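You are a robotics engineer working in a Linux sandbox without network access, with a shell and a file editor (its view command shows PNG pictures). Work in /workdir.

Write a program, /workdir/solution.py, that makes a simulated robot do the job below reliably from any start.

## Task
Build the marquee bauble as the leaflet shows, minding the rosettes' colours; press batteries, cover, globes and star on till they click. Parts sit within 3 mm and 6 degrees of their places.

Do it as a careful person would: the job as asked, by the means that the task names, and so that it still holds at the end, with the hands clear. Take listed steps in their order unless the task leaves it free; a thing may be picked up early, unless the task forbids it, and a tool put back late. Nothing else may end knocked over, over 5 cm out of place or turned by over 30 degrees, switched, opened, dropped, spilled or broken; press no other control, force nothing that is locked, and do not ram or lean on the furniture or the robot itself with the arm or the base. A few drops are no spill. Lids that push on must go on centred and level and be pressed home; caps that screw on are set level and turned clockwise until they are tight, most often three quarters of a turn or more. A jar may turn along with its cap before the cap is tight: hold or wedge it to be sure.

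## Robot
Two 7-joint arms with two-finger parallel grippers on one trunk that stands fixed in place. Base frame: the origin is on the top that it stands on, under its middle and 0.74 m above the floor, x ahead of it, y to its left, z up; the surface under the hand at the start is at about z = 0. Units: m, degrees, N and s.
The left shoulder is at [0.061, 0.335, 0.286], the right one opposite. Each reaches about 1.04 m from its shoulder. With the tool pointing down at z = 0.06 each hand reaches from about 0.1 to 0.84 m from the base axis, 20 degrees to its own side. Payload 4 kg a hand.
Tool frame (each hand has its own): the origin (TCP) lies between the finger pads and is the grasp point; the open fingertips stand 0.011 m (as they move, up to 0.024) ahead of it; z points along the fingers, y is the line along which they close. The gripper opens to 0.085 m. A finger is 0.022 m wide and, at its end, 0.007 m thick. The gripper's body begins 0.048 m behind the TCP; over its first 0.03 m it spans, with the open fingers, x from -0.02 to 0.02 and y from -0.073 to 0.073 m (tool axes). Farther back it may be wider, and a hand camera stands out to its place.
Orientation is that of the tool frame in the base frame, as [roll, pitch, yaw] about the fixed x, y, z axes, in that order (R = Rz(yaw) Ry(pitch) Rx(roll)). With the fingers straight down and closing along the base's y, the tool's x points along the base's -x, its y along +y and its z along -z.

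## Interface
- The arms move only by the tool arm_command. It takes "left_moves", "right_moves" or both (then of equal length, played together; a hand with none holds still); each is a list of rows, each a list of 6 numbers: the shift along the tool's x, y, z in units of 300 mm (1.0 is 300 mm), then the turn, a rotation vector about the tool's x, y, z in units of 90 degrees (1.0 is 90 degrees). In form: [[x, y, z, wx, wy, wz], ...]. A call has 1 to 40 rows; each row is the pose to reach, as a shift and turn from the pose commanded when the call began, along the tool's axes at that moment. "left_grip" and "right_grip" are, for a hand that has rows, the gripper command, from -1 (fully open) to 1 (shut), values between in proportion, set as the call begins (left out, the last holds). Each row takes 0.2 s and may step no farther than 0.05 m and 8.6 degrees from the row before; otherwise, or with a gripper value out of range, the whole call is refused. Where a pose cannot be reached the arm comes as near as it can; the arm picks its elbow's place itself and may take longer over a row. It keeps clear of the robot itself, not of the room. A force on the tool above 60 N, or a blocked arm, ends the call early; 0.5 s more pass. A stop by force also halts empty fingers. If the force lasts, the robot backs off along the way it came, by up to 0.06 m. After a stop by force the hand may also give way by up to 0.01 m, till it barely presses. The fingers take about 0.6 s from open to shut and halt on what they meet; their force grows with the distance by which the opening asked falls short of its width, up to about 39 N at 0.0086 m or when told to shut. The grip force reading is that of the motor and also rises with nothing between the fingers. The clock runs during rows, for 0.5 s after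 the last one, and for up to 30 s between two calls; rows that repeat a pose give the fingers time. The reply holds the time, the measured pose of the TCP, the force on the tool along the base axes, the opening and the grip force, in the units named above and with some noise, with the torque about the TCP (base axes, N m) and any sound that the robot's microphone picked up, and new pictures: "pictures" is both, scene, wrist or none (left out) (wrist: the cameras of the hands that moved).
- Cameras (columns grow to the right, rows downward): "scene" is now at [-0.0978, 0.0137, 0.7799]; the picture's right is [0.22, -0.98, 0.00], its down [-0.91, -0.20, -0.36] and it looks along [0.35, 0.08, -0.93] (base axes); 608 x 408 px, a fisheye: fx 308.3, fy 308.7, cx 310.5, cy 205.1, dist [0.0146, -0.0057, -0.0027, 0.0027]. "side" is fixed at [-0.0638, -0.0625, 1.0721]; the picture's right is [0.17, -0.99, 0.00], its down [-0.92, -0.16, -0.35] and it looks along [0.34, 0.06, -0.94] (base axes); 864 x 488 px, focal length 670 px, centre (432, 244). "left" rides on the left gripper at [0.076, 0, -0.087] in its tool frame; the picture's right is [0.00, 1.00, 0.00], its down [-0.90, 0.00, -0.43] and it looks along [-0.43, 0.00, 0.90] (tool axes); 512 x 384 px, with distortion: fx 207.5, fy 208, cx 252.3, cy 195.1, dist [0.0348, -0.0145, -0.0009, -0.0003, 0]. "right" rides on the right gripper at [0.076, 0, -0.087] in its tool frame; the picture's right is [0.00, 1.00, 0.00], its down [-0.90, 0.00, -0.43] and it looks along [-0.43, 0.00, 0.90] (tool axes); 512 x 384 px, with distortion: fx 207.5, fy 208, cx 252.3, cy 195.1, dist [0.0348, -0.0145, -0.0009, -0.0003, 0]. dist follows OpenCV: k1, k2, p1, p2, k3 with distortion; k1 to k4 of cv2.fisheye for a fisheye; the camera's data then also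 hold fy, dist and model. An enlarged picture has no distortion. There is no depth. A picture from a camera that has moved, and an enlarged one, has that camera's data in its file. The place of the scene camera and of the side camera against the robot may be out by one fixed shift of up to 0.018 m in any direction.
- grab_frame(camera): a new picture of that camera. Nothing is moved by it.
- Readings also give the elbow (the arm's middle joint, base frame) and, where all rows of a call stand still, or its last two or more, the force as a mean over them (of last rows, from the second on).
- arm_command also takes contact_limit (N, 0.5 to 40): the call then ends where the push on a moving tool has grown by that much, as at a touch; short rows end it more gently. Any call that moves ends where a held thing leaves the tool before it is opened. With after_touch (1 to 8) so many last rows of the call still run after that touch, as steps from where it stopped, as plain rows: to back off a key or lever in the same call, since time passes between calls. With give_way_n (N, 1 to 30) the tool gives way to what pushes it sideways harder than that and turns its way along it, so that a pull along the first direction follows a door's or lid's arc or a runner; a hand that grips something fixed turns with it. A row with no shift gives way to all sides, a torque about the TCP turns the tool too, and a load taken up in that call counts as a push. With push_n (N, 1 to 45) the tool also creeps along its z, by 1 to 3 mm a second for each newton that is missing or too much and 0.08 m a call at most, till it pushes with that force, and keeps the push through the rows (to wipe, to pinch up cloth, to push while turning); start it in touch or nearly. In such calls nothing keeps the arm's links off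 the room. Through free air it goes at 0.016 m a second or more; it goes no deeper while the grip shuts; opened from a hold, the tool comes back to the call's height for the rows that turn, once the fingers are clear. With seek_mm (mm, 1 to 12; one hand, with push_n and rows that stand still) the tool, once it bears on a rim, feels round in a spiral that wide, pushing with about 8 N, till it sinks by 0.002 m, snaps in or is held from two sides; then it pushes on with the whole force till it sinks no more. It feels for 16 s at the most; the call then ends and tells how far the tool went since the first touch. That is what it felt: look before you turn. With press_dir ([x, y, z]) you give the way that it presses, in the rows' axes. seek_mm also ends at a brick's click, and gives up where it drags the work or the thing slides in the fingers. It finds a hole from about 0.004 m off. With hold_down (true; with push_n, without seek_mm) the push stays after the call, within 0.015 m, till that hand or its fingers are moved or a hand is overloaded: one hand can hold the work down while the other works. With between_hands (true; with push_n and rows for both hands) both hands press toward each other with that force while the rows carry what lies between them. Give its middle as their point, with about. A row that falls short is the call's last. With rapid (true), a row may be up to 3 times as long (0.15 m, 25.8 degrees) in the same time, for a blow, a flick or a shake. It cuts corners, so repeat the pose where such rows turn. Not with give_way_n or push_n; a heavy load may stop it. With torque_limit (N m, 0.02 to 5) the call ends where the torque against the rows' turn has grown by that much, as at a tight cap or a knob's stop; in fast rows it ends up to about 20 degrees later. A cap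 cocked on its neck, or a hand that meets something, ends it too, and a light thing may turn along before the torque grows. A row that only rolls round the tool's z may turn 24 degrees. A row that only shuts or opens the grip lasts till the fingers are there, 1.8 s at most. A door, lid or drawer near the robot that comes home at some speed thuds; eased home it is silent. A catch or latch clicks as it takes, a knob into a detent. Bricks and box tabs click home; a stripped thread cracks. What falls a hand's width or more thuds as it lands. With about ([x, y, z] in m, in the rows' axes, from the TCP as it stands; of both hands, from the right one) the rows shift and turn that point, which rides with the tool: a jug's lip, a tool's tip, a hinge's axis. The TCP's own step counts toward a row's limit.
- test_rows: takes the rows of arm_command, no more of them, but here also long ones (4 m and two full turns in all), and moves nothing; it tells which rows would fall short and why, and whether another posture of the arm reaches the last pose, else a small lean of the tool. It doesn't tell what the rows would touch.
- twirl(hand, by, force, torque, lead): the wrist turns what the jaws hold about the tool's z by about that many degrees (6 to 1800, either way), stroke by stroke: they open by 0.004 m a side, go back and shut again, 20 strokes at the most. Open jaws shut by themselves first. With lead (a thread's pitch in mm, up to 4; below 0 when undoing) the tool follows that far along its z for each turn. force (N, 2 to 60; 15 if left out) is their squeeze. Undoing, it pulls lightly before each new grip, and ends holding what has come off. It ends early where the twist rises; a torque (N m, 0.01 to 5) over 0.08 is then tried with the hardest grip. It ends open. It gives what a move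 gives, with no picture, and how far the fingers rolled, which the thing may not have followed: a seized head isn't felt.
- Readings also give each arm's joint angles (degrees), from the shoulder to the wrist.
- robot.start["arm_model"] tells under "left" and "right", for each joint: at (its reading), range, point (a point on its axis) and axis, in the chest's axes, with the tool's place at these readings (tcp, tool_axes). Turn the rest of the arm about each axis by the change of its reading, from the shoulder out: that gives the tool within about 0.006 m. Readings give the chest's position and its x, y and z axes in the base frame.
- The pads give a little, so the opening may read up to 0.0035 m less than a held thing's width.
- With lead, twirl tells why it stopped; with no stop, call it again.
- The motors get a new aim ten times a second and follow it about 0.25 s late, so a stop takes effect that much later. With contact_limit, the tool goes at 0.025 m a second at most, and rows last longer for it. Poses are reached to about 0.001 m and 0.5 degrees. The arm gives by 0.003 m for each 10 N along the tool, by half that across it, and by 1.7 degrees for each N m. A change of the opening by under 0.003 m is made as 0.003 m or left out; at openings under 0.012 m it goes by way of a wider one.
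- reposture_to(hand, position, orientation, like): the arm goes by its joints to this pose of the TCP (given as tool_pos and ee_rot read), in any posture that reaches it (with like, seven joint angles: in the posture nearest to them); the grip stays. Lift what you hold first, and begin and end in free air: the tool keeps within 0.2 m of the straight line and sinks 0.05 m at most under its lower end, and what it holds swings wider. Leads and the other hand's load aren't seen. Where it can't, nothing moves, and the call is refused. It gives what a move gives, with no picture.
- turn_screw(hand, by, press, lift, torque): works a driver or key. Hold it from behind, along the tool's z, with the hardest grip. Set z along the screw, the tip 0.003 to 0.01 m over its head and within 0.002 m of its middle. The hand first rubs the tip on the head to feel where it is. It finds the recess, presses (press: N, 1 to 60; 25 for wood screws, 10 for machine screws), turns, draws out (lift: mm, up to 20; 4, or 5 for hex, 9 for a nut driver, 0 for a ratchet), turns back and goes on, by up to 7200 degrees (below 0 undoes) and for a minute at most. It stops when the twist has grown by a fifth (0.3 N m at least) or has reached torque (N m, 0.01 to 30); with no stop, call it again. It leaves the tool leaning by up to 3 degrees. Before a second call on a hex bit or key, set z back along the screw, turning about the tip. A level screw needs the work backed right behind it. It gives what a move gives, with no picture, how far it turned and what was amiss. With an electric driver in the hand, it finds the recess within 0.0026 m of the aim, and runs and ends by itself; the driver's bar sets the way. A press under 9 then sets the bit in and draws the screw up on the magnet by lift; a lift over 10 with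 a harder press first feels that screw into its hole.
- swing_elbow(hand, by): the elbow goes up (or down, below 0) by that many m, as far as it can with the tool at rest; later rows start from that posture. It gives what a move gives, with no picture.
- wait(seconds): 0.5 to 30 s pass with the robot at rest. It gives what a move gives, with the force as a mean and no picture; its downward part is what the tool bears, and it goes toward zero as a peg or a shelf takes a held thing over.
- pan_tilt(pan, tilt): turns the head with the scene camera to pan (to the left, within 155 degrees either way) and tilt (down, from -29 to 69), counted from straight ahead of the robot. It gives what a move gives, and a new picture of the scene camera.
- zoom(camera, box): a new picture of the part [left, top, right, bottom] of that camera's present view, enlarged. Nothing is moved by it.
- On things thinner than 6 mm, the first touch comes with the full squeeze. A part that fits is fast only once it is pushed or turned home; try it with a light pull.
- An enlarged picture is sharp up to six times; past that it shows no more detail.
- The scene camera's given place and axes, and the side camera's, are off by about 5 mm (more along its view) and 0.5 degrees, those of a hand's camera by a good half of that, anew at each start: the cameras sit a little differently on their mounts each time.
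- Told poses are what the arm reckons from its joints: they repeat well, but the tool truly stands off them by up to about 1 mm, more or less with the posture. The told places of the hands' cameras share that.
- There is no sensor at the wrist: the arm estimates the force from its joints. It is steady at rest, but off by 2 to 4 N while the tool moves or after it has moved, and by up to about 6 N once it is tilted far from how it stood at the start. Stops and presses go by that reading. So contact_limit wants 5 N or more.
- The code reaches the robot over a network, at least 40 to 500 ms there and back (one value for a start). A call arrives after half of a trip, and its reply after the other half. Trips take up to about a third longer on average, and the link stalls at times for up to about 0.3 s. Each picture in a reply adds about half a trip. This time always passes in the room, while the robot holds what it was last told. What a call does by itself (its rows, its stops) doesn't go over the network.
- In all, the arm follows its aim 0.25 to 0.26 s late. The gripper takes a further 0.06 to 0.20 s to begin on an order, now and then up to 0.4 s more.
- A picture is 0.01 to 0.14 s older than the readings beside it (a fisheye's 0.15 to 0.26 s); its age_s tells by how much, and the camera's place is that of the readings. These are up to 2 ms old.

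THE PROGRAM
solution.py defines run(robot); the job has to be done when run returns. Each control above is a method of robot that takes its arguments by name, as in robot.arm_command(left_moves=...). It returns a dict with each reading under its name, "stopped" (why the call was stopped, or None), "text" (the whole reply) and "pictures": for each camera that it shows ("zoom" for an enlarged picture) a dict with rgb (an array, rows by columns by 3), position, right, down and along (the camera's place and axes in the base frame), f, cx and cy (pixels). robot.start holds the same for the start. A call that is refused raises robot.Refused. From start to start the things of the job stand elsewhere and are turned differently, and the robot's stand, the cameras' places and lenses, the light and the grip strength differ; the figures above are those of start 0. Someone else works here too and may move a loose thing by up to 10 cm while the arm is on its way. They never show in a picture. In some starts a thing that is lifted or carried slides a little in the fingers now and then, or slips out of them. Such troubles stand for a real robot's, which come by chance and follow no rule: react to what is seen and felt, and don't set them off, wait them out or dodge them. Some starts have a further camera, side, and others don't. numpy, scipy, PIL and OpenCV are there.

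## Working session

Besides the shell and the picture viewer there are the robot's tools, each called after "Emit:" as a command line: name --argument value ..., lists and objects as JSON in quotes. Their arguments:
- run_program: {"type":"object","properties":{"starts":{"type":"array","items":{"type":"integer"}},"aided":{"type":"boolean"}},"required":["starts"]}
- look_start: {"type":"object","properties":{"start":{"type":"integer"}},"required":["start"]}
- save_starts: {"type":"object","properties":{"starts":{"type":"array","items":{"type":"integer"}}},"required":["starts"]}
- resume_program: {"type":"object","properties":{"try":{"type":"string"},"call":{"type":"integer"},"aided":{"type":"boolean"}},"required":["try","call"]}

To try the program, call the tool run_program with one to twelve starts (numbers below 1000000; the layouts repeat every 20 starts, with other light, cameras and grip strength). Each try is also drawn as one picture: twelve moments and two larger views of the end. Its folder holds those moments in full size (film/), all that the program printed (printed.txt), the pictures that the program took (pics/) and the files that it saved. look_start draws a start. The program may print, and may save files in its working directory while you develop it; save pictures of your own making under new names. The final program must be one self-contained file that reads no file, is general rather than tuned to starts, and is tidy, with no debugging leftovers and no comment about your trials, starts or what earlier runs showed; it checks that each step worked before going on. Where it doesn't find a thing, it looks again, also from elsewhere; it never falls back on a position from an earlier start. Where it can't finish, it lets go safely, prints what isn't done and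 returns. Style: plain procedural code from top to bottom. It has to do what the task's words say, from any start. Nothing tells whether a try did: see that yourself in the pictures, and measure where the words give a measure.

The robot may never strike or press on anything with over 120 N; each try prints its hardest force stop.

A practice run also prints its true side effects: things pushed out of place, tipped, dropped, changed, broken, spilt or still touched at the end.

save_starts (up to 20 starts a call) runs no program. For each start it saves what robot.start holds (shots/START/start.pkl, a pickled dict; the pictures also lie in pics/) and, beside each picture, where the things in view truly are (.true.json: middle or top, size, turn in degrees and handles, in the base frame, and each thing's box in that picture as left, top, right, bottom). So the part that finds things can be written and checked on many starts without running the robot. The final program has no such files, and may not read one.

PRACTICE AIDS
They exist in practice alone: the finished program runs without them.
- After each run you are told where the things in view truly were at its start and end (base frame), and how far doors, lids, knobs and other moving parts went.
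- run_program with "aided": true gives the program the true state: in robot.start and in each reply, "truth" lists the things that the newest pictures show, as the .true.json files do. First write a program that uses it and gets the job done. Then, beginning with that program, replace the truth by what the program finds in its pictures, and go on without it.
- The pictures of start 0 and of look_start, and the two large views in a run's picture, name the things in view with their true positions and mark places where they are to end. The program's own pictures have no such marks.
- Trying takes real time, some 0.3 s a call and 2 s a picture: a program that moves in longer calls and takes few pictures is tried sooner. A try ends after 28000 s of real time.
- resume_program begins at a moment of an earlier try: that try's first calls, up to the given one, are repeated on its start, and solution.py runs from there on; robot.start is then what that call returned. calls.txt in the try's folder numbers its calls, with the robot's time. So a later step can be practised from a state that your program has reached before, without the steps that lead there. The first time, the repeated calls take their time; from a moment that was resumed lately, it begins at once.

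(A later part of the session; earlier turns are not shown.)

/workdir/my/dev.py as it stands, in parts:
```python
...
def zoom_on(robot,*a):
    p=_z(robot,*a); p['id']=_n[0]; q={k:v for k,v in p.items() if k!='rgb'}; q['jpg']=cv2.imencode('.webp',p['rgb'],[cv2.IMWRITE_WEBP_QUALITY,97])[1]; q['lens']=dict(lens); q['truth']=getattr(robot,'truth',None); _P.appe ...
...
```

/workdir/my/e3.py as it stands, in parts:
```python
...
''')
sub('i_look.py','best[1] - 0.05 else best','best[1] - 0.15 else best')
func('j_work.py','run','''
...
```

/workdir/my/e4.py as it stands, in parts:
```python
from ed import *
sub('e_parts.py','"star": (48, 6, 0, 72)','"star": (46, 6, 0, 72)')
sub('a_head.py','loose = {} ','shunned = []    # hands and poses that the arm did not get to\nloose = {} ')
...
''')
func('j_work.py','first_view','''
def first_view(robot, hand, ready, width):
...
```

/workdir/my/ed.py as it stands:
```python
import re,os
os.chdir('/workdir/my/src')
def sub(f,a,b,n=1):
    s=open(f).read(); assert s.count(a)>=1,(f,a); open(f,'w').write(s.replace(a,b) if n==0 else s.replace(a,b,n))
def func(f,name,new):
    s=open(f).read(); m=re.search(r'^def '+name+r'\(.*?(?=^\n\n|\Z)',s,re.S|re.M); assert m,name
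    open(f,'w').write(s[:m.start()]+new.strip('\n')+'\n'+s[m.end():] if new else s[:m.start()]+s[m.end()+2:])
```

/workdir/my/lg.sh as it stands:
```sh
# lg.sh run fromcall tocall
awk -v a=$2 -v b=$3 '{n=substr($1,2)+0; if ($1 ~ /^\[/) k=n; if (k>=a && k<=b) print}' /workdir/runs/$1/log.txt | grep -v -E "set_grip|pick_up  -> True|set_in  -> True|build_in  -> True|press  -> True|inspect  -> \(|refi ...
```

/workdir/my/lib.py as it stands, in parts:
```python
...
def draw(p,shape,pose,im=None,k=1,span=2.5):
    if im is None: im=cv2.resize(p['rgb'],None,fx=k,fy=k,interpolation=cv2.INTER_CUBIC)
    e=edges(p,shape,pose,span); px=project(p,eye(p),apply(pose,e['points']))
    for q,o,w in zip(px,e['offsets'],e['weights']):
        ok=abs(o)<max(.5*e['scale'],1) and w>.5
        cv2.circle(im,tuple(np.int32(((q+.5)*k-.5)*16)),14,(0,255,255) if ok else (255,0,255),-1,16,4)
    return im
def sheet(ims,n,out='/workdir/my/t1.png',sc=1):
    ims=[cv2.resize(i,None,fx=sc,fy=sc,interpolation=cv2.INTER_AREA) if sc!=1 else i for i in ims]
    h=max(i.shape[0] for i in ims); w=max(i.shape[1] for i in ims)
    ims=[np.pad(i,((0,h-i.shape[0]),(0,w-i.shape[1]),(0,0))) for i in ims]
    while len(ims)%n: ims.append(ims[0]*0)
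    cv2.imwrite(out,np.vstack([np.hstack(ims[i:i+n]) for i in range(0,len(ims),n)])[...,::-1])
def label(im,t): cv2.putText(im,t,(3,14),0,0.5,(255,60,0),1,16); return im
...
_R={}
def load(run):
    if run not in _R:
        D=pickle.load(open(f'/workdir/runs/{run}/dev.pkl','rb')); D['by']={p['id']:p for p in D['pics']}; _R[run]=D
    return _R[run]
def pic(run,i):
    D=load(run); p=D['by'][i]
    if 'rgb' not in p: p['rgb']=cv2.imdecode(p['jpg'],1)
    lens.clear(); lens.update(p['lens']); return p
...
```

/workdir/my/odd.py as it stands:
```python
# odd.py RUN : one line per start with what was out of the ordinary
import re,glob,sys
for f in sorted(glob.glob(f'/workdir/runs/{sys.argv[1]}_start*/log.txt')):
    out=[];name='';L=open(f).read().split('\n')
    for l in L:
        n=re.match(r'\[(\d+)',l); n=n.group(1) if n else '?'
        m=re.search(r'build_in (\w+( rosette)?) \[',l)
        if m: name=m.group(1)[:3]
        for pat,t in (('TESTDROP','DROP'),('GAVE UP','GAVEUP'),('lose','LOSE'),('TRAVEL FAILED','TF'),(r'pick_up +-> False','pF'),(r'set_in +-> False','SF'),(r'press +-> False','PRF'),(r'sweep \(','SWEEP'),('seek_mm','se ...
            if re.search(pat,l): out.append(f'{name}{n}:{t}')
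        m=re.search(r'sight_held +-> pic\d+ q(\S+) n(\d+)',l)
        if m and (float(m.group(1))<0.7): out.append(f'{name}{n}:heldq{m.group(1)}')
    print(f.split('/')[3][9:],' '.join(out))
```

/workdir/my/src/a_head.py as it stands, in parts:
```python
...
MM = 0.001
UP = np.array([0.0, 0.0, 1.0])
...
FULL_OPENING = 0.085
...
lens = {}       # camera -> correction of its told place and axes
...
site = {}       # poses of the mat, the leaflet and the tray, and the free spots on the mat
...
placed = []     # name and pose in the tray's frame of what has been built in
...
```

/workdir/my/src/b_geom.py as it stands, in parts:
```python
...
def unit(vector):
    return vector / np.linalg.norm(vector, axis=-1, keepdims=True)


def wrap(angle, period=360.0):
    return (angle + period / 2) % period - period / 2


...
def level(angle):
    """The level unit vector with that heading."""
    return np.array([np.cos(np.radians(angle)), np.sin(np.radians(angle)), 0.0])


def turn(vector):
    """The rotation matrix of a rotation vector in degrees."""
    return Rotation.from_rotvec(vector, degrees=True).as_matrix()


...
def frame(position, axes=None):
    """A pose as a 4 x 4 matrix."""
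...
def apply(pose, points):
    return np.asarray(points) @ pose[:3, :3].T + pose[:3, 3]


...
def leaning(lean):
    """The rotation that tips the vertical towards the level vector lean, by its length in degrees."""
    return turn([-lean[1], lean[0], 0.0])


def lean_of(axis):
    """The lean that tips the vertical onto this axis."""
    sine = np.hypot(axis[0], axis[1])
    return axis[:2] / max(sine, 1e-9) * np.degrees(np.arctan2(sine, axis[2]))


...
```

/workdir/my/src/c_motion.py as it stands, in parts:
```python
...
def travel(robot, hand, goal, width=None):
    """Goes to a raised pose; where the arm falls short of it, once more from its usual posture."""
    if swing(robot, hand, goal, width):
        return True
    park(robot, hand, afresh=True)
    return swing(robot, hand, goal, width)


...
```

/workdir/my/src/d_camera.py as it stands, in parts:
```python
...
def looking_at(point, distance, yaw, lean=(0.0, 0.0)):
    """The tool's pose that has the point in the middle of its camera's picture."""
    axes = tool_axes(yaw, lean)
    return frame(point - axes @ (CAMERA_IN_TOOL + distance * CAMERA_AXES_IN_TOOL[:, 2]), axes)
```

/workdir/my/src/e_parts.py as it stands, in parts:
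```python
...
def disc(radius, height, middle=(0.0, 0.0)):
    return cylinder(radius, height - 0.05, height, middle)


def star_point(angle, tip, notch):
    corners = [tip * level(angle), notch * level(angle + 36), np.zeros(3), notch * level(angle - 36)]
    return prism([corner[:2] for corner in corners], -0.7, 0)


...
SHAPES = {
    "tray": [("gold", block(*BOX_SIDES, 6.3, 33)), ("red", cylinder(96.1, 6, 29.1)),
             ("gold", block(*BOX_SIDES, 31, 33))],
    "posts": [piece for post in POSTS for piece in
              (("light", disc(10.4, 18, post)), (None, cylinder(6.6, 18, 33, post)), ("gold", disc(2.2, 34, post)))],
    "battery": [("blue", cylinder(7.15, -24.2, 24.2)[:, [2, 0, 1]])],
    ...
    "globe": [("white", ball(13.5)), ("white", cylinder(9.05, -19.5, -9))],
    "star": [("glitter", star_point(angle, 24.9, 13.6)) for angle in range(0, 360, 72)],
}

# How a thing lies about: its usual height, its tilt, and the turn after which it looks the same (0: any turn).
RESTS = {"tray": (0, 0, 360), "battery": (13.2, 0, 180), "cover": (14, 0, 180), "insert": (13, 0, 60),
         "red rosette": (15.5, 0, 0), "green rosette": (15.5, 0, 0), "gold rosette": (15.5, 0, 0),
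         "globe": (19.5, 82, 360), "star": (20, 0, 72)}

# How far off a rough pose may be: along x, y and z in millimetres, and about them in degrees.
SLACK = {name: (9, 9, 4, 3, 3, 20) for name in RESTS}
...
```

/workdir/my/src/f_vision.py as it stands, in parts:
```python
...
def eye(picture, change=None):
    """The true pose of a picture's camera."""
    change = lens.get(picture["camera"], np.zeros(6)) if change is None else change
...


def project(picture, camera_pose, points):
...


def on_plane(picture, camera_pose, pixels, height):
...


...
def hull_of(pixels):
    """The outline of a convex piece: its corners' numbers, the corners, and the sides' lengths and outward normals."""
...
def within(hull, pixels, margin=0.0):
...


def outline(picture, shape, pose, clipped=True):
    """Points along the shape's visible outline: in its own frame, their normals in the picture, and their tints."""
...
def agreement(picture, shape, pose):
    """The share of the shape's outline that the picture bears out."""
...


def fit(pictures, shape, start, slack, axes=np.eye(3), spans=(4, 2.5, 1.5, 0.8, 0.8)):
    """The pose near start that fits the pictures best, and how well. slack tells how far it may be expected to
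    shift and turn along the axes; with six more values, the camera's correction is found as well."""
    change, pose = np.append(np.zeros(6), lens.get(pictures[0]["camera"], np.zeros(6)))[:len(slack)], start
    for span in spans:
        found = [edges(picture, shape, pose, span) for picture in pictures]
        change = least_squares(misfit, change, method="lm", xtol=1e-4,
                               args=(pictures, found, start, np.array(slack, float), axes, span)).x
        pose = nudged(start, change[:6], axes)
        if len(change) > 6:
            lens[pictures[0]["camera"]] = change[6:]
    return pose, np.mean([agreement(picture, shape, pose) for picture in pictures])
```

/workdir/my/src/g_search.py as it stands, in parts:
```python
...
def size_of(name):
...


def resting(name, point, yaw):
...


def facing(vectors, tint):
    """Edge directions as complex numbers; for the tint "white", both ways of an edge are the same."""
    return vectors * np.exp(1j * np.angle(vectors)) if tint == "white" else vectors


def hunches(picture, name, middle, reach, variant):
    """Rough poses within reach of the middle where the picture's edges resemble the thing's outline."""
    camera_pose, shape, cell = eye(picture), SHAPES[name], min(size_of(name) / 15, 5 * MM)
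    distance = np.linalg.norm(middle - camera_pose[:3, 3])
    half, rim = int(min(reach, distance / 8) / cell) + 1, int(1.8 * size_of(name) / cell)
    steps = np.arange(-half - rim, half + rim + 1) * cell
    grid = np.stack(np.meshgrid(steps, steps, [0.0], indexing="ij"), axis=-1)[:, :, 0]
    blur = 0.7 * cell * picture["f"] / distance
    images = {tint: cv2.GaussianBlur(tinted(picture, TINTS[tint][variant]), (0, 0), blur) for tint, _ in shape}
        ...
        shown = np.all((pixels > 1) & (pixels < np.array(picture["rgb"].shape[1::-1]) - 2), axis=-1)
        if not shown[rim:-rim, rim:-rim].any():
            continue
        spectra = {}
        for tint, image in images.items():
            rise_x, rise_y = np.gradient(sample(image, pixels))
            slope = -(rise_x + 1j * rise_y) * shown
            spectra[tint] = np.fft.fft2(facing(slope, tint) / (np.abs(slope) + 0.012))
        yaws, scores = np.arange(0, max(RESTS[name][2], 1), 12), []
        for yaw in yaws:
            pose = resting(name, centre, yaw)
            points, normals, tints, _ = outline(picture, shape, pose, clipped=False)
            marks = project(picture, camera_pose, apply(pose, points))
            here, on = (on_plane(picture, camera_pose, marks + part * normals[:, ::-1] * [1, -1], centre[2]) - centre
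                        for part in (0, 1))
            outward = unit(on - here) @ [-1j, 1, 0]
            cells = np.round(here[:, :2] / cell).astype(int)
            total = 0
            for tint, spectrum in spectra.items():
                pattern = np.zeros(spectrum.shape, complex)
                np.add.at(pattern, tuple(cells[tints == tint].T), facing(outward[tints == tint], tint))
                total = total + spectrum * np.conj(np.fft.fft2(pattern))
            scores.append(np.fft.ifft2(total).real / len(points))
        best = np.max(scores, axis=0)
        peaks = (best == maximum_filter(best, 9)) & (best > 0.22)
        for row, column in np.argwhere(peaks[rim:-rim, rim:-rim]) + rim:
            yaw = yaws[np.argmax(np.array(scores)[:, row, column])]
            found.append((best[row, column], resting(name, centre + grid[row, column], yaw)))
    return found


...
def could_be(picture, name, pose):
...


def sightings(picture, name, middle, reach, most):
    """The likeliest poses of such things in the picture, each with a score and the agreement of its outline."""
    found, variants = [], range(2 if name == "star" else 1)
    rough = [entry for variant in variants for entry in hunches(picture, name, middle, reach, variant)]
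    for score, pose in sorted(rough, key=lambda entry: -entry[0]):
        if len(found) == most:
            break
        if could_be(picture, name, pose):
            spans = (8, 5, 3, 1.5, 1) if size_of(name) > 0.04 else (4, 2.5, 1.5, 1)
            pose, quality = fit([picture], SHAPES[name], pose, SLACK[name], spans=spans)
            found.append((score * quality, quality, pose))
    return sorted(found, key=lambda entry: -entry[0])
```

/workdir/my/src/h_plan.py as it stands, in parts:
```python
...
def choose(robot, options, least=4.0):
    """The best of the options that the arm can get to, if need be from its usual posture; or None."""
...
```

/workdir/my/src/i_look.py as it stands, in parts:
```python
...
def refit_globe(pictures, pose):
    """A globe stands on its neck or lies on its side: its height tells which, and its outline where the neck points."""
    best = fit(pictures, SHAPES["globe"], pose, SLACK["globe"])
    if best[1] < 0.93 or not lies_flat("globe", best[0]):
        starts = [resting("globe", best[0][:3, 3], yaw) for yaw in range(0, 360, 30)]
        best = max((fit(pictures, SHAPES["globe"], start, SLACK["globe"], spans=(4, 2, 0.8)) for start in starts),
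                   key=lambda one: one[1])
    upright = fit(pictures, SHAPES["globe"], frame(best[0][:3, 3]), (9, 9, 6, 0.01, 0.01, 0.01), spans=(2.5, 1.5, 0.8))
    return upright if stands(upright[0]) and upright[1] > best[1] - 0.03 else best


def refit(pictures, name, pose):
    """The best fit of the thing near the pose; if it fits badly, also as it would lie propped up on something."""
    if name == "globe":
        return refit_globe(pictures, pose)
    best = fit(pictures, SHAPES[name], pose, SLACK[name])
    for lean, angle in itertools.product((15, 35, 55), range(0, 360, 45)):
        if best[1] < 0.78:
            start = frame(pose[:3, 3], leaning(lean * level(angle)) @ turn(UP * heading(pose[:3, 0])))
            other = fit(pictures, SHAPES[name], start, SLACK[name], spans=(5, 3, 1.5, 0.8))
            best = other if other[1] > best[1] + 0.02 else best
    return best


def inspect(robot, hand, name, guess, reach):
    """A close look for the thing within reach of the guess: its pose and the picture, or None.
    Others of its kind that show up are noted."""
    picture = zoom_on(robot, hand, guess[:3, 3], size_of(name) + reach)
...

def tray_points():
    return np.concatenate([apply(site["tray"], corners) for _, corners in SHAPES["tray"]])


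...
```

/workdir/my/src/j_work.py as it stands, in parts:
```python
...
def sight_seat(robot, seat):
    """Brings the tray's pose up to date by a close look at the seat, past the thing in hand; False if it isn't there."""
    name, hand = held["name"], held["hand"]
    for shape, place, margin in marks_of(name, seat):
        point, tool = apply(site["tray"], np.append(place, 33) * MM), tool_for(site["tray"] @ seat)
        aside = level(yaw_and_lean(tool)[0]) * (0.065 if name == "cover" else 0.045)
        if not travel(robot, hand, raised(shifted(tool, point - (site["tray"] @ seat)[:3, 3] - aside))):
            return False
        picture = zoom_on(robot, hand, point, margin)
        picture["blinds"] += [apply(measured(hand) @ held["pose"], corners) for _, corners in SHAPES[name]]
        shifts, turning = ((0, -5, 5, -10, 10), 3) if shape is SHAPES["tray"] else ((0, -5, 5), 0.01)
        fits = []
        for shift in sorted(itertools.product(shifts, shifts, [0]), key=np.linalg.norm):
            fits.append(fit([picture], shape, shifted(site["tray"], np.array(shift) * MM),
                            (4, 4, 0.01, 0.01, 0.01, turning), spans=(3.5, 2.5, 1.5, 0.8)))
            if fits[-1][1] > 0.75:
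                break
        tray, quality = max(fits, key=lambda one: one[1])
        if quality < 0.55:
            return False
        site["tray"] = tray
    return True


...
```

View /workdir/my/t1.png

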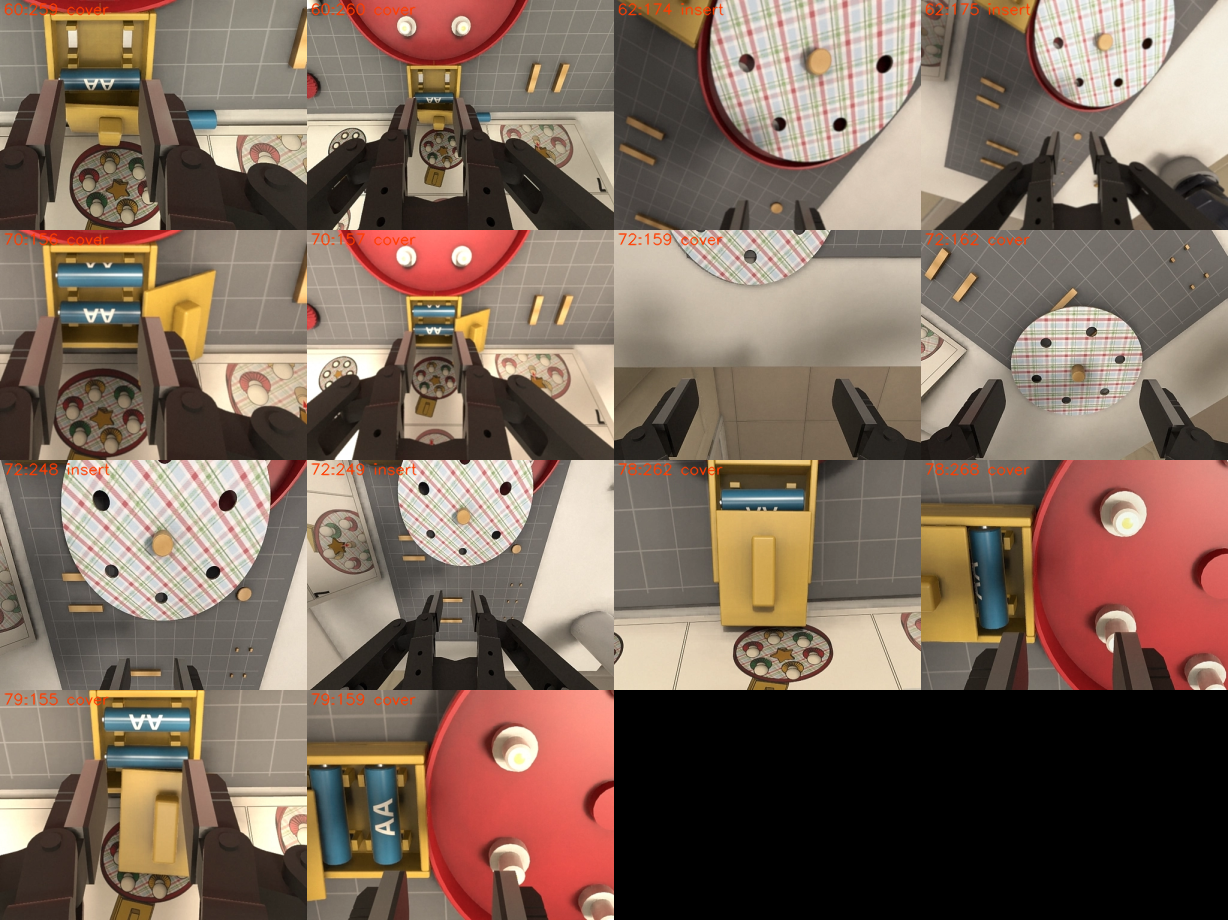

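```bash
cd /workdir/my; cat > dr2.py <<'EOF'
from lib import *
from lib import _R
# dr2.py run:from:to:name ... : the closest hand pictures that show the true place of the thing
ims=[]
for a in sys.argv[1:]:
    r,n0,n1,name,x,y=a.split(':'); r=r[:3]+'_start'+r[3:]; D=load(r); P=np.array([float(x),float(y),30])*MM; c=[]
    for p in D['pics']:
        if int(n0)<p['id']<=int(n1) and p['camera']!='scene':
            lens.clear(); lens.update(p['lens']); px=project(p,eye(p),P)
            if 40<px[0]<470 and 40<px[1]<300: c.append((-p['f']/np.linalg.norm(P-p['position']),p['id'],px))
    T=[(t['centre'],t['tilt']) for t in D['by'][c[0][1]]['truth'] if name in t['name'] and np.hypot(*(t['centre'][:2]-P[:2]))<.02] if c else None
    print(r,name,T,[i for _,i,_ in c][:12])
    for _,i,px in sorted(c,key=lambda e:e[0])[:2]: ims.append(label(cv2.resize(pic(r,i)['rgb'],(307,230),interpolation=cv2.INTER_AREA),f'{r[-2:]}:{i} {name}'))
    _R.clear()
sheet(ims,4)
EOF
python3 dr2.py 01960:95:230:battery:538:43 01960:514:800:rosette:465:-143 01965:365:560:rosette:448:-168 01975:310:480:rosette:546:-67 01960:1174:1469:star:357:-12 01964:1057:1356:star:355:-9 01965:964:1248:star:357:-120 01978:1060:1173:star:540:63; python3 odd.py 019 | grep -E "^(60|65|75) " | sed -E 's/ [a-z]{3}[0-9]+:(pF|rp)//g' | cut -c1-700
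```

```text
019_start60 battery [([0.537, 0.042, 0.007], 132)] [121]
019_start60 rosette [] [606, 607, 620, 624, 656, 657]
019_start65 rosette [([0.445, -0.167, 0.023], 51)] [397, 407, 412, 427, 430, 458, 462, 463, 472]
019_start75 rosette None []
019_start60 star [] [1180, 1207, 1210, 1217, 1232, 1247, 1250, 1263, 1266, 1273, 1288, 1303]
019_start64 star [] [1063, 1089, 1093, 1100, 1115, 1130, 1133, 1146, 1149, 1156, 1171, 1186]
019_start65 star [] [968, 973, 997, 1000, 1007, 1022, 1026, 1029, 1042, 1045, 1052, 1067]
019_start78 star [([0.54, 0.063, 0.019], 124)] [1085, 1086, 1133, 1143, 1148, 1172, 1173]
60 bat45:DROP bat50:LOSE bat51:SF bat144:SWEEP bat230:GAVEUP cov251:DROP cov256:LOSE cov257:SF cov269:SWEEP cov312:GAVEUP gre393:DROP gre398:LOSE gre399:SF red444:DROP red449:LOSE red450:SF red607:SWEEP red657:GAVEUP glo1011:DROP glo1016:LOSE glo1017:SF glo1035:DROP glo1038:LOSE glo1084:push glo1085:seek sta1174:DROP sta1181:LOSE sta1182:SF sta1210:heldq0.67 sta1230:PRF sta1245:PRF sta1245:SF sta1266:heldq0.65 sta1286:PRF sta1301:PRF sta1301:SF sta1342:PRF sta1357:PRF sta1357:SF sta1378:heldq0.66 sta1398:PRF sta1413:PRF sta1413:SF sta1454:PRF sta1469:PRF sta1469:SF sta1469:GAVEUP
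65 bat83:DROP bat88:LOSE bat89:SF ins200:DROP ins203:LOSE ins204:SF ins221:heldq0.60 ins225:heldq0.64 gre281:DROP gre286:LOSE gre287:SF red332:DROP red337:LOSE red338:SF red358:heldq0.68 gre412:SWEEP gre472:GAVEUP glo631:push glo632:seek glo653:DROP glo656:LOSE glo759:push glo869:DROP glo872:LOSE sta964:DROP sta969:LOSE sta970:SF sta1000:heldq0.66 sta1020:PRF sta1022:unseen sta1022:SF sta1045:heldq0.58 sta1065:PRF sta1080:PRF sta1080:SF sta1101:heldq0.63 sta1121:PRF sta1136:PRF sta1136:SF sta1157:heldq0.62 sta1177:PRF sta1192:PRF sta1192:SF sta1213:heldq0.63 sta1233:PRF sta1248:PRF sta1248:SF sta1248:GAVEUP
75 gre220:DROP gre225:LOSE gre226:SF red271:DROP red276:LOSE red277:SF gre348:SWEEP gre417:GAVEUP glo542:DROP glo547:LOSE glo548:SF glo566:LOSE glo678:SLIP glo782:push glo990:DROP glo995:LOSE glo996:SF glo1061:push glo1062:seek sta1087:DROP sta1094:LOSE sta1095:SF
```

View /workdir/my/t1.png

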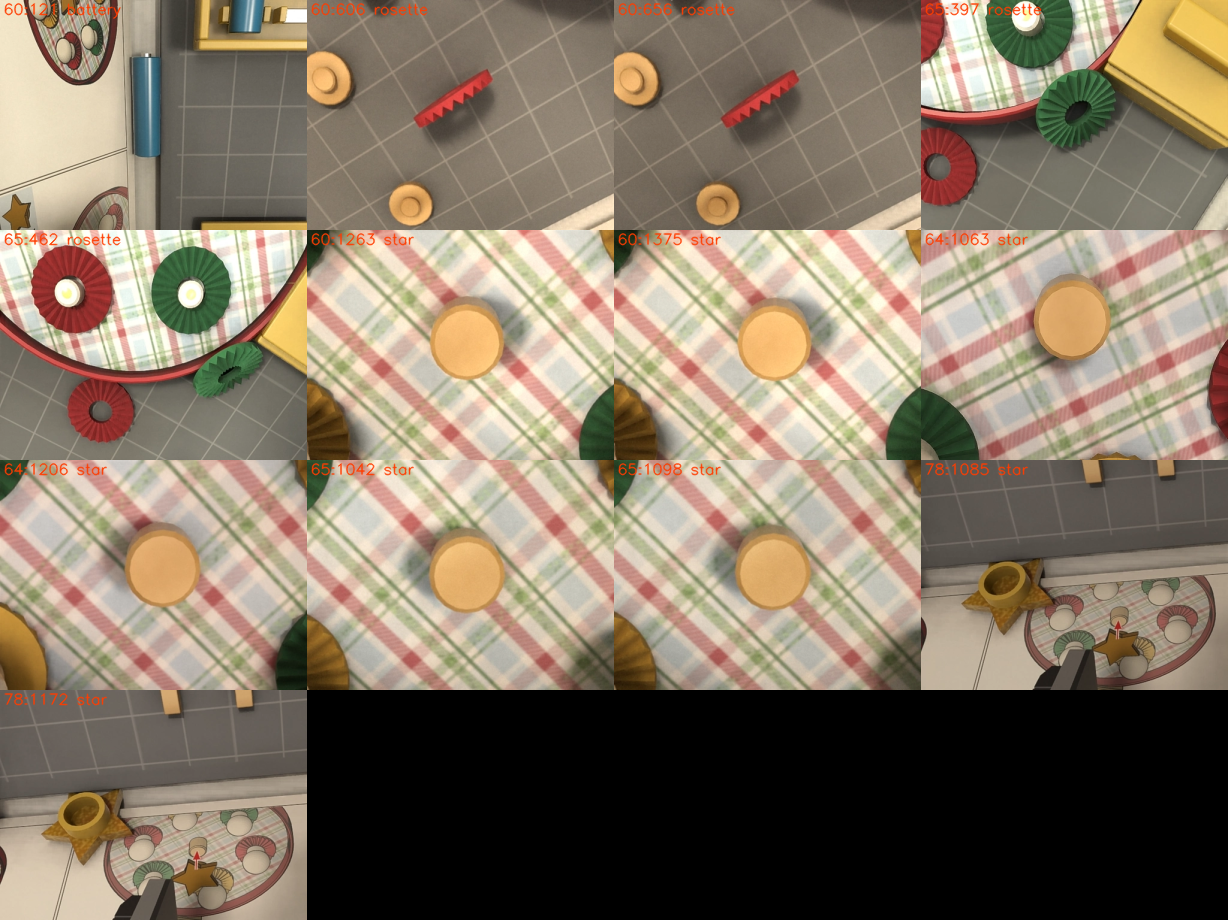

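```bash
cd /workdir/my; for s in 60 64 65 79 67 70 75; do n=$(grep "TESTDROP star" ../runs/019_start$s/log.txt | sed -E 's/^\[([0-9]+).*/\1/'); echo -n "$s: "; sh lg.sh 019_start$s $n $((n+40)) 110 | grep refit | head -3 | sed -E 's/refit -> //' | tr '\n' ' '; echo; done; grep -h -A14 "set_in \[126.8" ../runs/01[789]_start*/log.txt | grep -E "feel" | sed -E 's/.*\]y(-?[0-9]+)\..*l\[.*/\1/' | sort -n | uniq -c | tr '\n' ' '
```

```text
60: [1186] ([319.7 97.5 30.1]y1.6l[2.6 35.1],0.854) (pic1186)  [1186] ([319.7 97.5 30.1]y1.6l[2.6 35.1],0.854) (pic1186)  [1186] ([315.6 44.9 21.1]y30.7l[37.7 -40.3],0.657) (pic1186)  
64: [1073] ([495.9 66.3 14.7]y47.7l[0.2 0.2],0.945) (pic1073)  [1073] ([495.9 66.3 14.7]y47.7l[0.2 0.2],0.945) (pic1073)  [1076] ([495.8 66.5 12.5]y47.8l[0.4 0.],0.953) (pic1073,pic1076)  
65: [973] ([444. -50. 41.3]y56.5l[11.7 -8.7],0.623) (pic973)  [973] ([445.3 -50.8 40.9]y40.3l[-9.1 11.2],0.613) (pic973)  [981] ([466.2 -30.4 15.2]y48.6l[0.5 0.2],0.964) (pic981)  
79: [846] ([468.1 64.7 15.3]y44.2l[-0.1 -0.4],1) (pic846)  [846] ([468.1 64.7 15.3]y44.2l[-0.1 -0.4],1) (pic846)  [850] ([468. 64.4 12.8]y44.3l[0.5 0.5],0.962) (pic846,pic850)  
67: [926] ([436.3 194.4 21.9]y4.0l[-0.3 -0.1],1) (pic926)  [926] ([436.3 194.4 21.9]y4.0l[-0.3 -0.1],1) (pic926)  [929] ([436.8 194.3 21.1]y3.8l[-0. 0.8],0.992) (pic926,pic929)  
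70: [1089] ([322.9 -17.6 40.4]y59.1l[35. 3.5],0.627) (pic1089)  [1098] ([323.5 -18.6 40.8]y60.9l[34.2 2.9],0.638) (pic1098) cpu2 [1098] ([325.7 -17.7 40.6]y54.7l[1.6 -14.8],0.605) (pic1098) cpu2 
75: [1099] ([349. 211.9 22.6]y25.8l[-0. -0.1],1) (pic1099)  [1099] ([349. 211.9 22.6]y25.8l[-0. -0.1],1) (pic1099)  [1103] ([349. 211.9 21.5]y25.7l[0.1 0.9],1) (pic1099,pic1103)  
      1 -180       4 -179       9 -0      11 0      40 179       1 180 
```

```bash
cd /workdir/my; cat > s1.py <<'EOF'
from lib import *
ims=[]
for r,i in (('019_start64',1073),('019_start64',1076),('019_start65',981),('019_start79',846),('019_start79',850),('019_start67',929),('019_start60',1186),('019_start70',1089)):
    p=pic(r,i); f=max((f for f in load(r)['fits'] if f[0][-1]==i),key=lambda f:f[-1]); c=project(p,eye(p),f[4][:3,3]); s=p['f']*.034/np.linalg.norm(f[4][:3,3]-p['position'])
    M=np.array([[s/150,0,c[0]-s],[0,s/150,c[1]-s]]); ims.append(label(cv2.warpAffine(p['rgb'],M,(300,300),flags=cv2.INTER_CUBIC|cv2.WARP_INVERSE_MAP),f'{r[-2:]}:{i}'))
    print(r,i,[(t['centre'],t['size'],t['tilt'],t['foot_top_z']) for t in p['truth'] if 'star' in t['name']])
sheet(ims,4)
EOF
python3 s1.py
```

```text
019_start64 1073 [([0.496, 0.068, 0.013], [0.046, 0.043, 0.014], 180, [0.006, 0.02])]
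019_start64 1076 [([0.496, 0.068, 0.013], [0.046, 0.043, 0.014], 180, [0.006, 0.02])]
019_start65 981 [([0.469, -0.032, 0.013], [0.046, 0.043, 0.014], 180, [0.006, 0.02])]
019_start79 846 [([0.47, 0.062, 0.013], [0.046, 0.043, 0.014], 180, [0.006, 0.02])]
019_start79 850 [([0.47, 0.062, 0.013], [0.046, 0.043, 0.014], 180, [0.006, 0.02])]
019_start67 929 [([0.435, 0.196, 0.013], [0.046, 0.043, 0.014], 0, [0.006, 0.02])]
019_start60 1186 [([0.32, 0.095, 0.023], [0.046, 0.043, 0.014], 137, [-0.003, 0.049])]
019_start70 1089 [([0.321, -0.017, 0.033], [0.046, 0.043, 0.014], 37, [0.008, 0.057])]
```

View /workdir/my/t1.png

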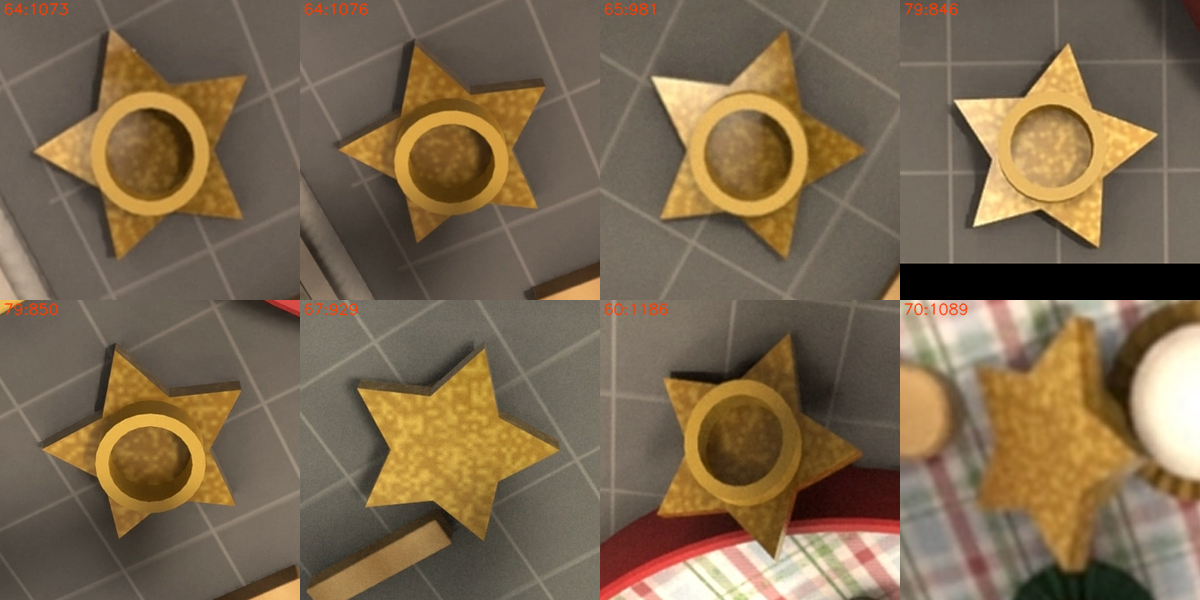

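```bash
cd /workdir/my; cp -r src /workdir/src_018; cat > e1.py <<'EOF'
from ed import *
sub('e_parts.py','''# How far off a rough pose''','''# How far a thing may be tilted where it has come to rest against something.
PROPPED = {"battery": (), "cover": (25, 50), "insert": (12,), "star": (30, 55), "globe": ()}
PROPPED |= {name: (35, 60, 85) for name in SHAPES if "rosette" in name}

# How far off a rough pose''')
sub('e_parts.py','''    "star": [("glitter", star_point(angle, 24.9, 13.6)) for angle in range(0, 360, 72)],
}
''','''    "star": [("glitter", star_point(angle, 24.9, 13.6)) for angle in range(0, 360, 72)],
}
SOCKET = [("light", disc(12.2, 8)), ("dark", disc(9.3, 8))]     # its rim, as it shows on an upturned star
OVERTURNED = frame([0, 0, -6 * MM], turn([180, 0, 0]))          # leads from one face of the star to the other
''')
sub('g_search.py','''def hunches(picture, name, middle, reach, variant):''','''def ways_to_lie(name, askew):
    """The axes with which a thing may lie."""
    leans = [lean * level(angle) for lean in PROPPED[name] for angle in range(0, 360, 30)] if askew else []
    yaws = np.arange(0, max(RESTS[name][2], 1), 18 if leans else 12)
    return [leaning(lean) @ resting(name, UP, yaw)[:3, :3] for lean in [np.zeros(2)] + leans for yaw in yaws]


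def hunches(picture, name, middle, reach, variant, ways):''')
sub('g_search.py','''        yaws, scores = np.arange(0, max(RESTS[name][2], 1), 12), []
        for yaw in yaws:
            pose = resting(name, centre, yaw)
''','''        scores = []
        for axes in ways:
            pose = frame(centre, axes)
''')
sub('g_search.py','''            yaw = yaws[np.argmax(np.array(scores)[:, row, column])]
            found.append((best[row, column], resting(name, centre + grid[row, column], yaw)))''',
'''            axes = ways[np.argmax([score[row, column] for score in scores])]
            found.append((best[row, column], frame(centre + grid[row, column], axes)))''')
sub('g_search.py','def sightings(picture, name, middle, reach, most):','def sightings(picture, name, middle, reach, most, askew=False):')
sub('g_search.py','''    found, variants = [], range(2 if name == "star" else 1)
    rough = [entry for variant in variants for entry in hunches(picture, name, middle, reach, variant)]''',
'''    found, variants, ways = [], range(2 if name == "star" else 1), ways_to_lie(name, askew)
    rough = [entry for variant in variants for entry in hunches(picture, name, middle, reach, variant, ways)]''')
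sub('f_vision.py','''def fit(pictures''','''def best_of(fits):
    return max(fits, key=lambda one: one[1])


def fit(pictures''')
sub('i_look.py','''        best = max((fit(pictures, SHAPES["globe"], start, SLACK["globe"], spans=(4, 2, 0.8)) for start in starts),
                   key=lambda one: one[1])''','''        best = best_of(fit(pictures, SHAPES["globe"], start, SLACK["globe"], spans=(4, 2, 0.8)) for start in starts)''')
sub('j_work.py','max(fits, key=lambda one: one[1])','best_of(fits)')
func('i_look.py','refit','''
def refit(pictures, name, pose):
    """The best fit of the thing near the pose; if it fits badly, also as it would lie propped up on something."""
    if name == "globe":
        return refit_globe(pictures, pose)
    pose = face_up(name, pose)
    best = fit(pictures, SHAPES[name], pose, SLACK[name])
    for lean, angle in itertools.product((15, 35, 60), range(0, 360, 45)):
        if best[1] < 0.78:
            start = frame(pose[:3, 3], leaning(lean * level(angle)) @ leaning(lean_of(pose[:3, 2])).T @ pose[:3, :3])
            other = fit(pictures, SHAPES[name], start, SLACK[name], spans=(5, 3, 1.5, 0.8))
            best = other if other[1] > best[1] + 0.02 else best
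    if name == "star" and fit(pictures, SOCKET, best[0], (1, 1, 1, 1, 1, 0.01), spans=(2.5, 1.5, 0.8))[1] > 0.62:
        return best[0] @ OVERTURNED, best[1]
    return best
''')
sub('g_search.py','''def facing(''','''def face_up(name, pose):
    """For an upturned star, the pose of an upright one with the same outline."""
    return pose @ OVERTURNED if name == "star" and pose[2, 2] < 0 else pose


def facing(''')
sub('i_look.py','''def tray_points():''','''def views_of(robot, point, margin):
    """Pictures of a place from up to three sides."""
    pictures, yaws = [], range(0, 360, 30)
    for _ in range(3):
        best = choose(robot, [(0, hand, looking_at(point, 0.25, yaw), FULL_OPENING, yaw)
                              for hand in HANDS for yaw in yaws])
        if best and travel(robot, best[1], best[2], FULL_OPENING):
            pictures.append(zoom_on(robot, best[1], point, margin))
            yaws = [yaw for yaw in yaws if abs(wrap(yaw - best[4])) > 80]
    return pictures


def find_askew(pictures, name, middle, reach):
    """The pose of such a thing that lies at any height and tilt, from pictures from several sides; or None."""
    rough = []
    for picture, height in zip(pictures * 2, (0.016, 0.036, 0.026, 0.036, 0.016)):
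        for _, _, pose in sightings(picture, name, np.append(middle[:2], height), reach, 2, askew=True):
            pixel = project(picture, eye(picture), pose[:3, 3])
            starts = [frame(on_plane(picture, eye(picture), pixel, z * MM), pose[:3, :3]) for z in range(6, 55, 7)]
            rough.append(best_of(fit(pictures, SHAPES[name], start, SLACK[name], spans=(5, 2.5)) for start in starts))
    rough.sort(key=lambda one: -one[1])
    fits = [refit(pictures, name, pose) for pose, _ in rough[:3]]
    fits = [one for one in fits if any(could_be(picture, name, one[0]) for picture in pictures)]
    return best_of([(None, 0.55)] + fits)[0]


def tray_points():''')
EOF
python3 e1.py; cat > s2.py <<'EOF'
from lib import *
from lib import _R
# socket test on all star fits
res=[]
for run in sorted(glob.glob('/workdir/runs/01[89]_start*')):
    r=run.split('/')[-1]; D=load(r); seen={}
    for f in D['fits']:
        if isinstance(f[1],str) and f[1]=='star' and tuple(f[3])==SLACK['star'] and f[5]>max(.66,seen.get(tuple(f[0]),(0,)*6)[5]): seen[tuple(f[0])]=f
    for ids,f in list(seen.items())[:5]:
        P=[pic(r,i) for i in ids]; T=[t['tilt'] for t in P[-1]['truth'] if 'star' in t['name']]
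        if T: res.append((T[0]>90,fit(P,SOCKET,f[4],(1,1,1,1,1,.01),spans=(2.5,1.5,.8))[1],r[-2:],ids))
    _R.clear()
for up in (False,True): print(up,[f"{q:.2f}" for u,q,*_ in sorted(res) if u==up][-16 if not up else 0:])
EOF
python3 s2.py
```

```text
False ['0.26', '0.26', '0.27', '0.27', '0.28', '0.28', '0.29', '0.30', '0.31', '0.31', '0.31', '0.33', '0.33', '0.33', '0.34', '0.34']
True ['0.29', '0.68', '0.76', '0.81', '0.84', '0.89', '0.90', '0.91', '0.92', '0.92', '0.93', '0.94', '0.97', '0.98', '1.00']
```

```bash
cd /workdir/my; sed -i 's/spans=(2.5, 1.5, 0.8))\[1\] > 0.62/spans=(2.5, 1.5, 0.8))[1] > 0.55/' src/i_look.py; cat > k1.py <<'EOF'
from lib import *
from lib import _R
import time
CASES=[('60',514,657,'red rosette',465,-143),('65',365,472,'green rosette',446,-167),('75',310,417,'green rosette',546,-67),('60',257,312,'cover',530,-20),('70',153,221,'cover',500,40),
('78',258,351,'cover',510,-20),('79',152,213,'cover',520,-10),('62',170,233,'insert',347,-127),('72',244,306,'insert',394,101),('60',1182,1195,'star',320,95),('78',1066,1173,'star',540,63),('72',153,215,'cover',480,0)]
ims=[]
for k in map(int,sys.argv[1:]):
    r,n0,n1,name,x,y=CASES[k]; r='019_start'+r; D=load(r); site.update(D['site']); placed[:]=[]; P=np.array([x,y,25])*MM; c=[]
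    site['tray']=[f for f in D['fits'] if f[0][-1]<=n0 and isinstance(f[1],str) and f[1] in('tray','posts') and f[5]>.7][-1][4]
    for p in D['pics']:
        if n0<p['id']<=n1 and p['camera']!='scene':
            lens.clear(); lens.update(p['lens']); px=project(p,eye(p),P); d=np.linalg.norm(P-p['position']); s=p['f']*MM/d; m=size_of(name)/MM*s*.9
            hid=any(within(hull_of(project(p,eye(p),b)),px[None],m*.7)[0] for b in p['blinds'])
            if m<px[0]<512-m and m<px[1]<384-m and s>.8 and not hid and (p['position']-P)[2]/d>.6: c.append((p['id'],unit(p['position']-P),s))
    trio=max(itertools.combinations(c,min(3,len(c))),key=lambda t:min([np.linalg.norm(a[1]-b[1]) for a,b in itertools.combinations(t,2)]+[9]))
    Ps=[pic(r,i) for i,_,_ in trio]
    if name=='cover':
        for p in Ps: p['blinds']=p['blinds']+[apply(site['tray'],SHAPES['tray'][0][1])]
    t=time.time(); pose=find_askew(Ps,name,P+[.02,-.02,0],.11) if Ps else None
    T=[(t['centre'],t['tilt']) for t in Ps[0]['truth'] if name.split()[-1] in t['name'] and np.hypot(*(t['centre'][:2]-P[:2]))<.02] if Ps else ''
    print(k,r[-2:],name,[(i,round(s,1)) for i,_,s in trio],T,'->',None if pose is None else (pose[:3,3]/MM,lean_of(pose[:3,2]),[round(float(agreement(p,SHAPES[name],face_up(name,pose))),2) for p in Ps]),f'{time.time()-t:.0f}s',flush=True)
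    for p in (Ps+[None]*3)[:3]:
        if p is None: ims.append(np.zeros((200,200,3),np.uint8)); continue
        im=p['rgb'].copy() if pose is None else draw(p,SHAPES[name],face_up(name,pose)); cc=project(p,eye(p),P); s=p['f']*(size_of(name)+.03)/np.linalg.norm(P-p['position'])
        ims.append(label(cv2.warpAffine(im,np.array([[s/100,0,cc[0]-s],[0,s/100,cc[1]-s]]),(200,200),flags=cv2.INTER_LINEAR|cv2.WARP_INVERSE_MAP),f'{k}:{p["id"]}'))
    _R.clear()
pickle.dump(ims,open(f'k1_{sys.argv[1]}.pkl','wb'))
EOF
cat > k1.sh <<'EOF'
export OMP_NUM_THREADS=1; python3 k1.py 0 1 2 3 4 5 > o0.txt 2>&1 & python3 k1.py 6 7 8 9 10 11 > o1.txt 2>&1; wait; cat o0.txt o1.txt | sed 's/np.float64//g; s/array//g' | cut -c1-230
python3 -c "
from lib import *
sheet(pickle.load(open('k1_0.pkl','rb'))+pickle.load(open('k1_6.pkl','rb')),6)"
EOF
sh k1.sh
```

```text
0 60 red rosette [(607, (1.3)), (620, (1.2)), (624, (1.3))] [] -> (([ 439.46, -139.77,   25.31]), ([-87.78,  -2.63]), [0.94, 1.0, 0.85]) 7s
1 65 green rosette [(397, (3.4)), (427, (1.3)), (430, (1.4))] [([0.445, -0.167, 0.023], 51)] -> (([ 405.64, -142.49,   21.93]), ([ 1.54, -0.37]), [1.0, 0.78, 0.98]) 7s
2 75 green rosette [(343, (1.1)), (360, (1.1)), (396, (0.9))] [([0.543, -0.067, 0.017], 126)] -> (([403.12,  57.79,  21.67]), ([10.72,  9.23]), [1.0, 0.32, 0.67]) 18s
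3 60 cover [(278, (1.2))] [] -> (([521.41,  -7.44,  20.31]), ([26.47, -2.71]), [0.6]) 7s
4 70 cover [(181, (1.3))] [] -> (([502.82,  33.66,  26.68]), ([ 0.04, 30.67]), [0.93]) 4s
5 78 cover [(270, (1.0)), (287, (1.2)), (333, (1.2))] [] -> (([509.19, -26.22,  35.23]), ([ 0.37, -5.  ]), [0.95, 0.47, 0.8]) 37s
6 79 cover [(161, (1.0)), (179, (1.2))] [] -> None 9s
7 62 insert [(183, (1.6)), (232, (1.6)), (233, (1.0))] [([0.346, -0.128, 0.044], 0)] -> (([ 345.34, -127.8 ,   36.97]), ([-0.01,  0.03]), [0.96, 0.96, 0.93]) 24s
8 72 insert [(248, (1.6)), (267, (1.4)), (306, (1.0))] [] -> (([384.57,  79.68,  32.78]), ([ 2.53, 15.1 ]), [0.99, 1.0, 0.98]) 27s
9 60 star [(1186, (3.2))] [([0.32, 0.095, 0.023], 137)] -> (([320.13,  92.45,  22.03]), ([  18.  , -147.99]), [0.86]) 10s
10 78 star [(1086, (1.2)), (1097, (1.1)), (1143, (1.2))] [([0.54, 0.063, 0.019], 124)] -> (([469.28,   3.99,  25.13]), ([ -1.02, -55.71]), [0.76, 0.52, 0.37]) 41s
11 72 cover []  -> None 0s
```

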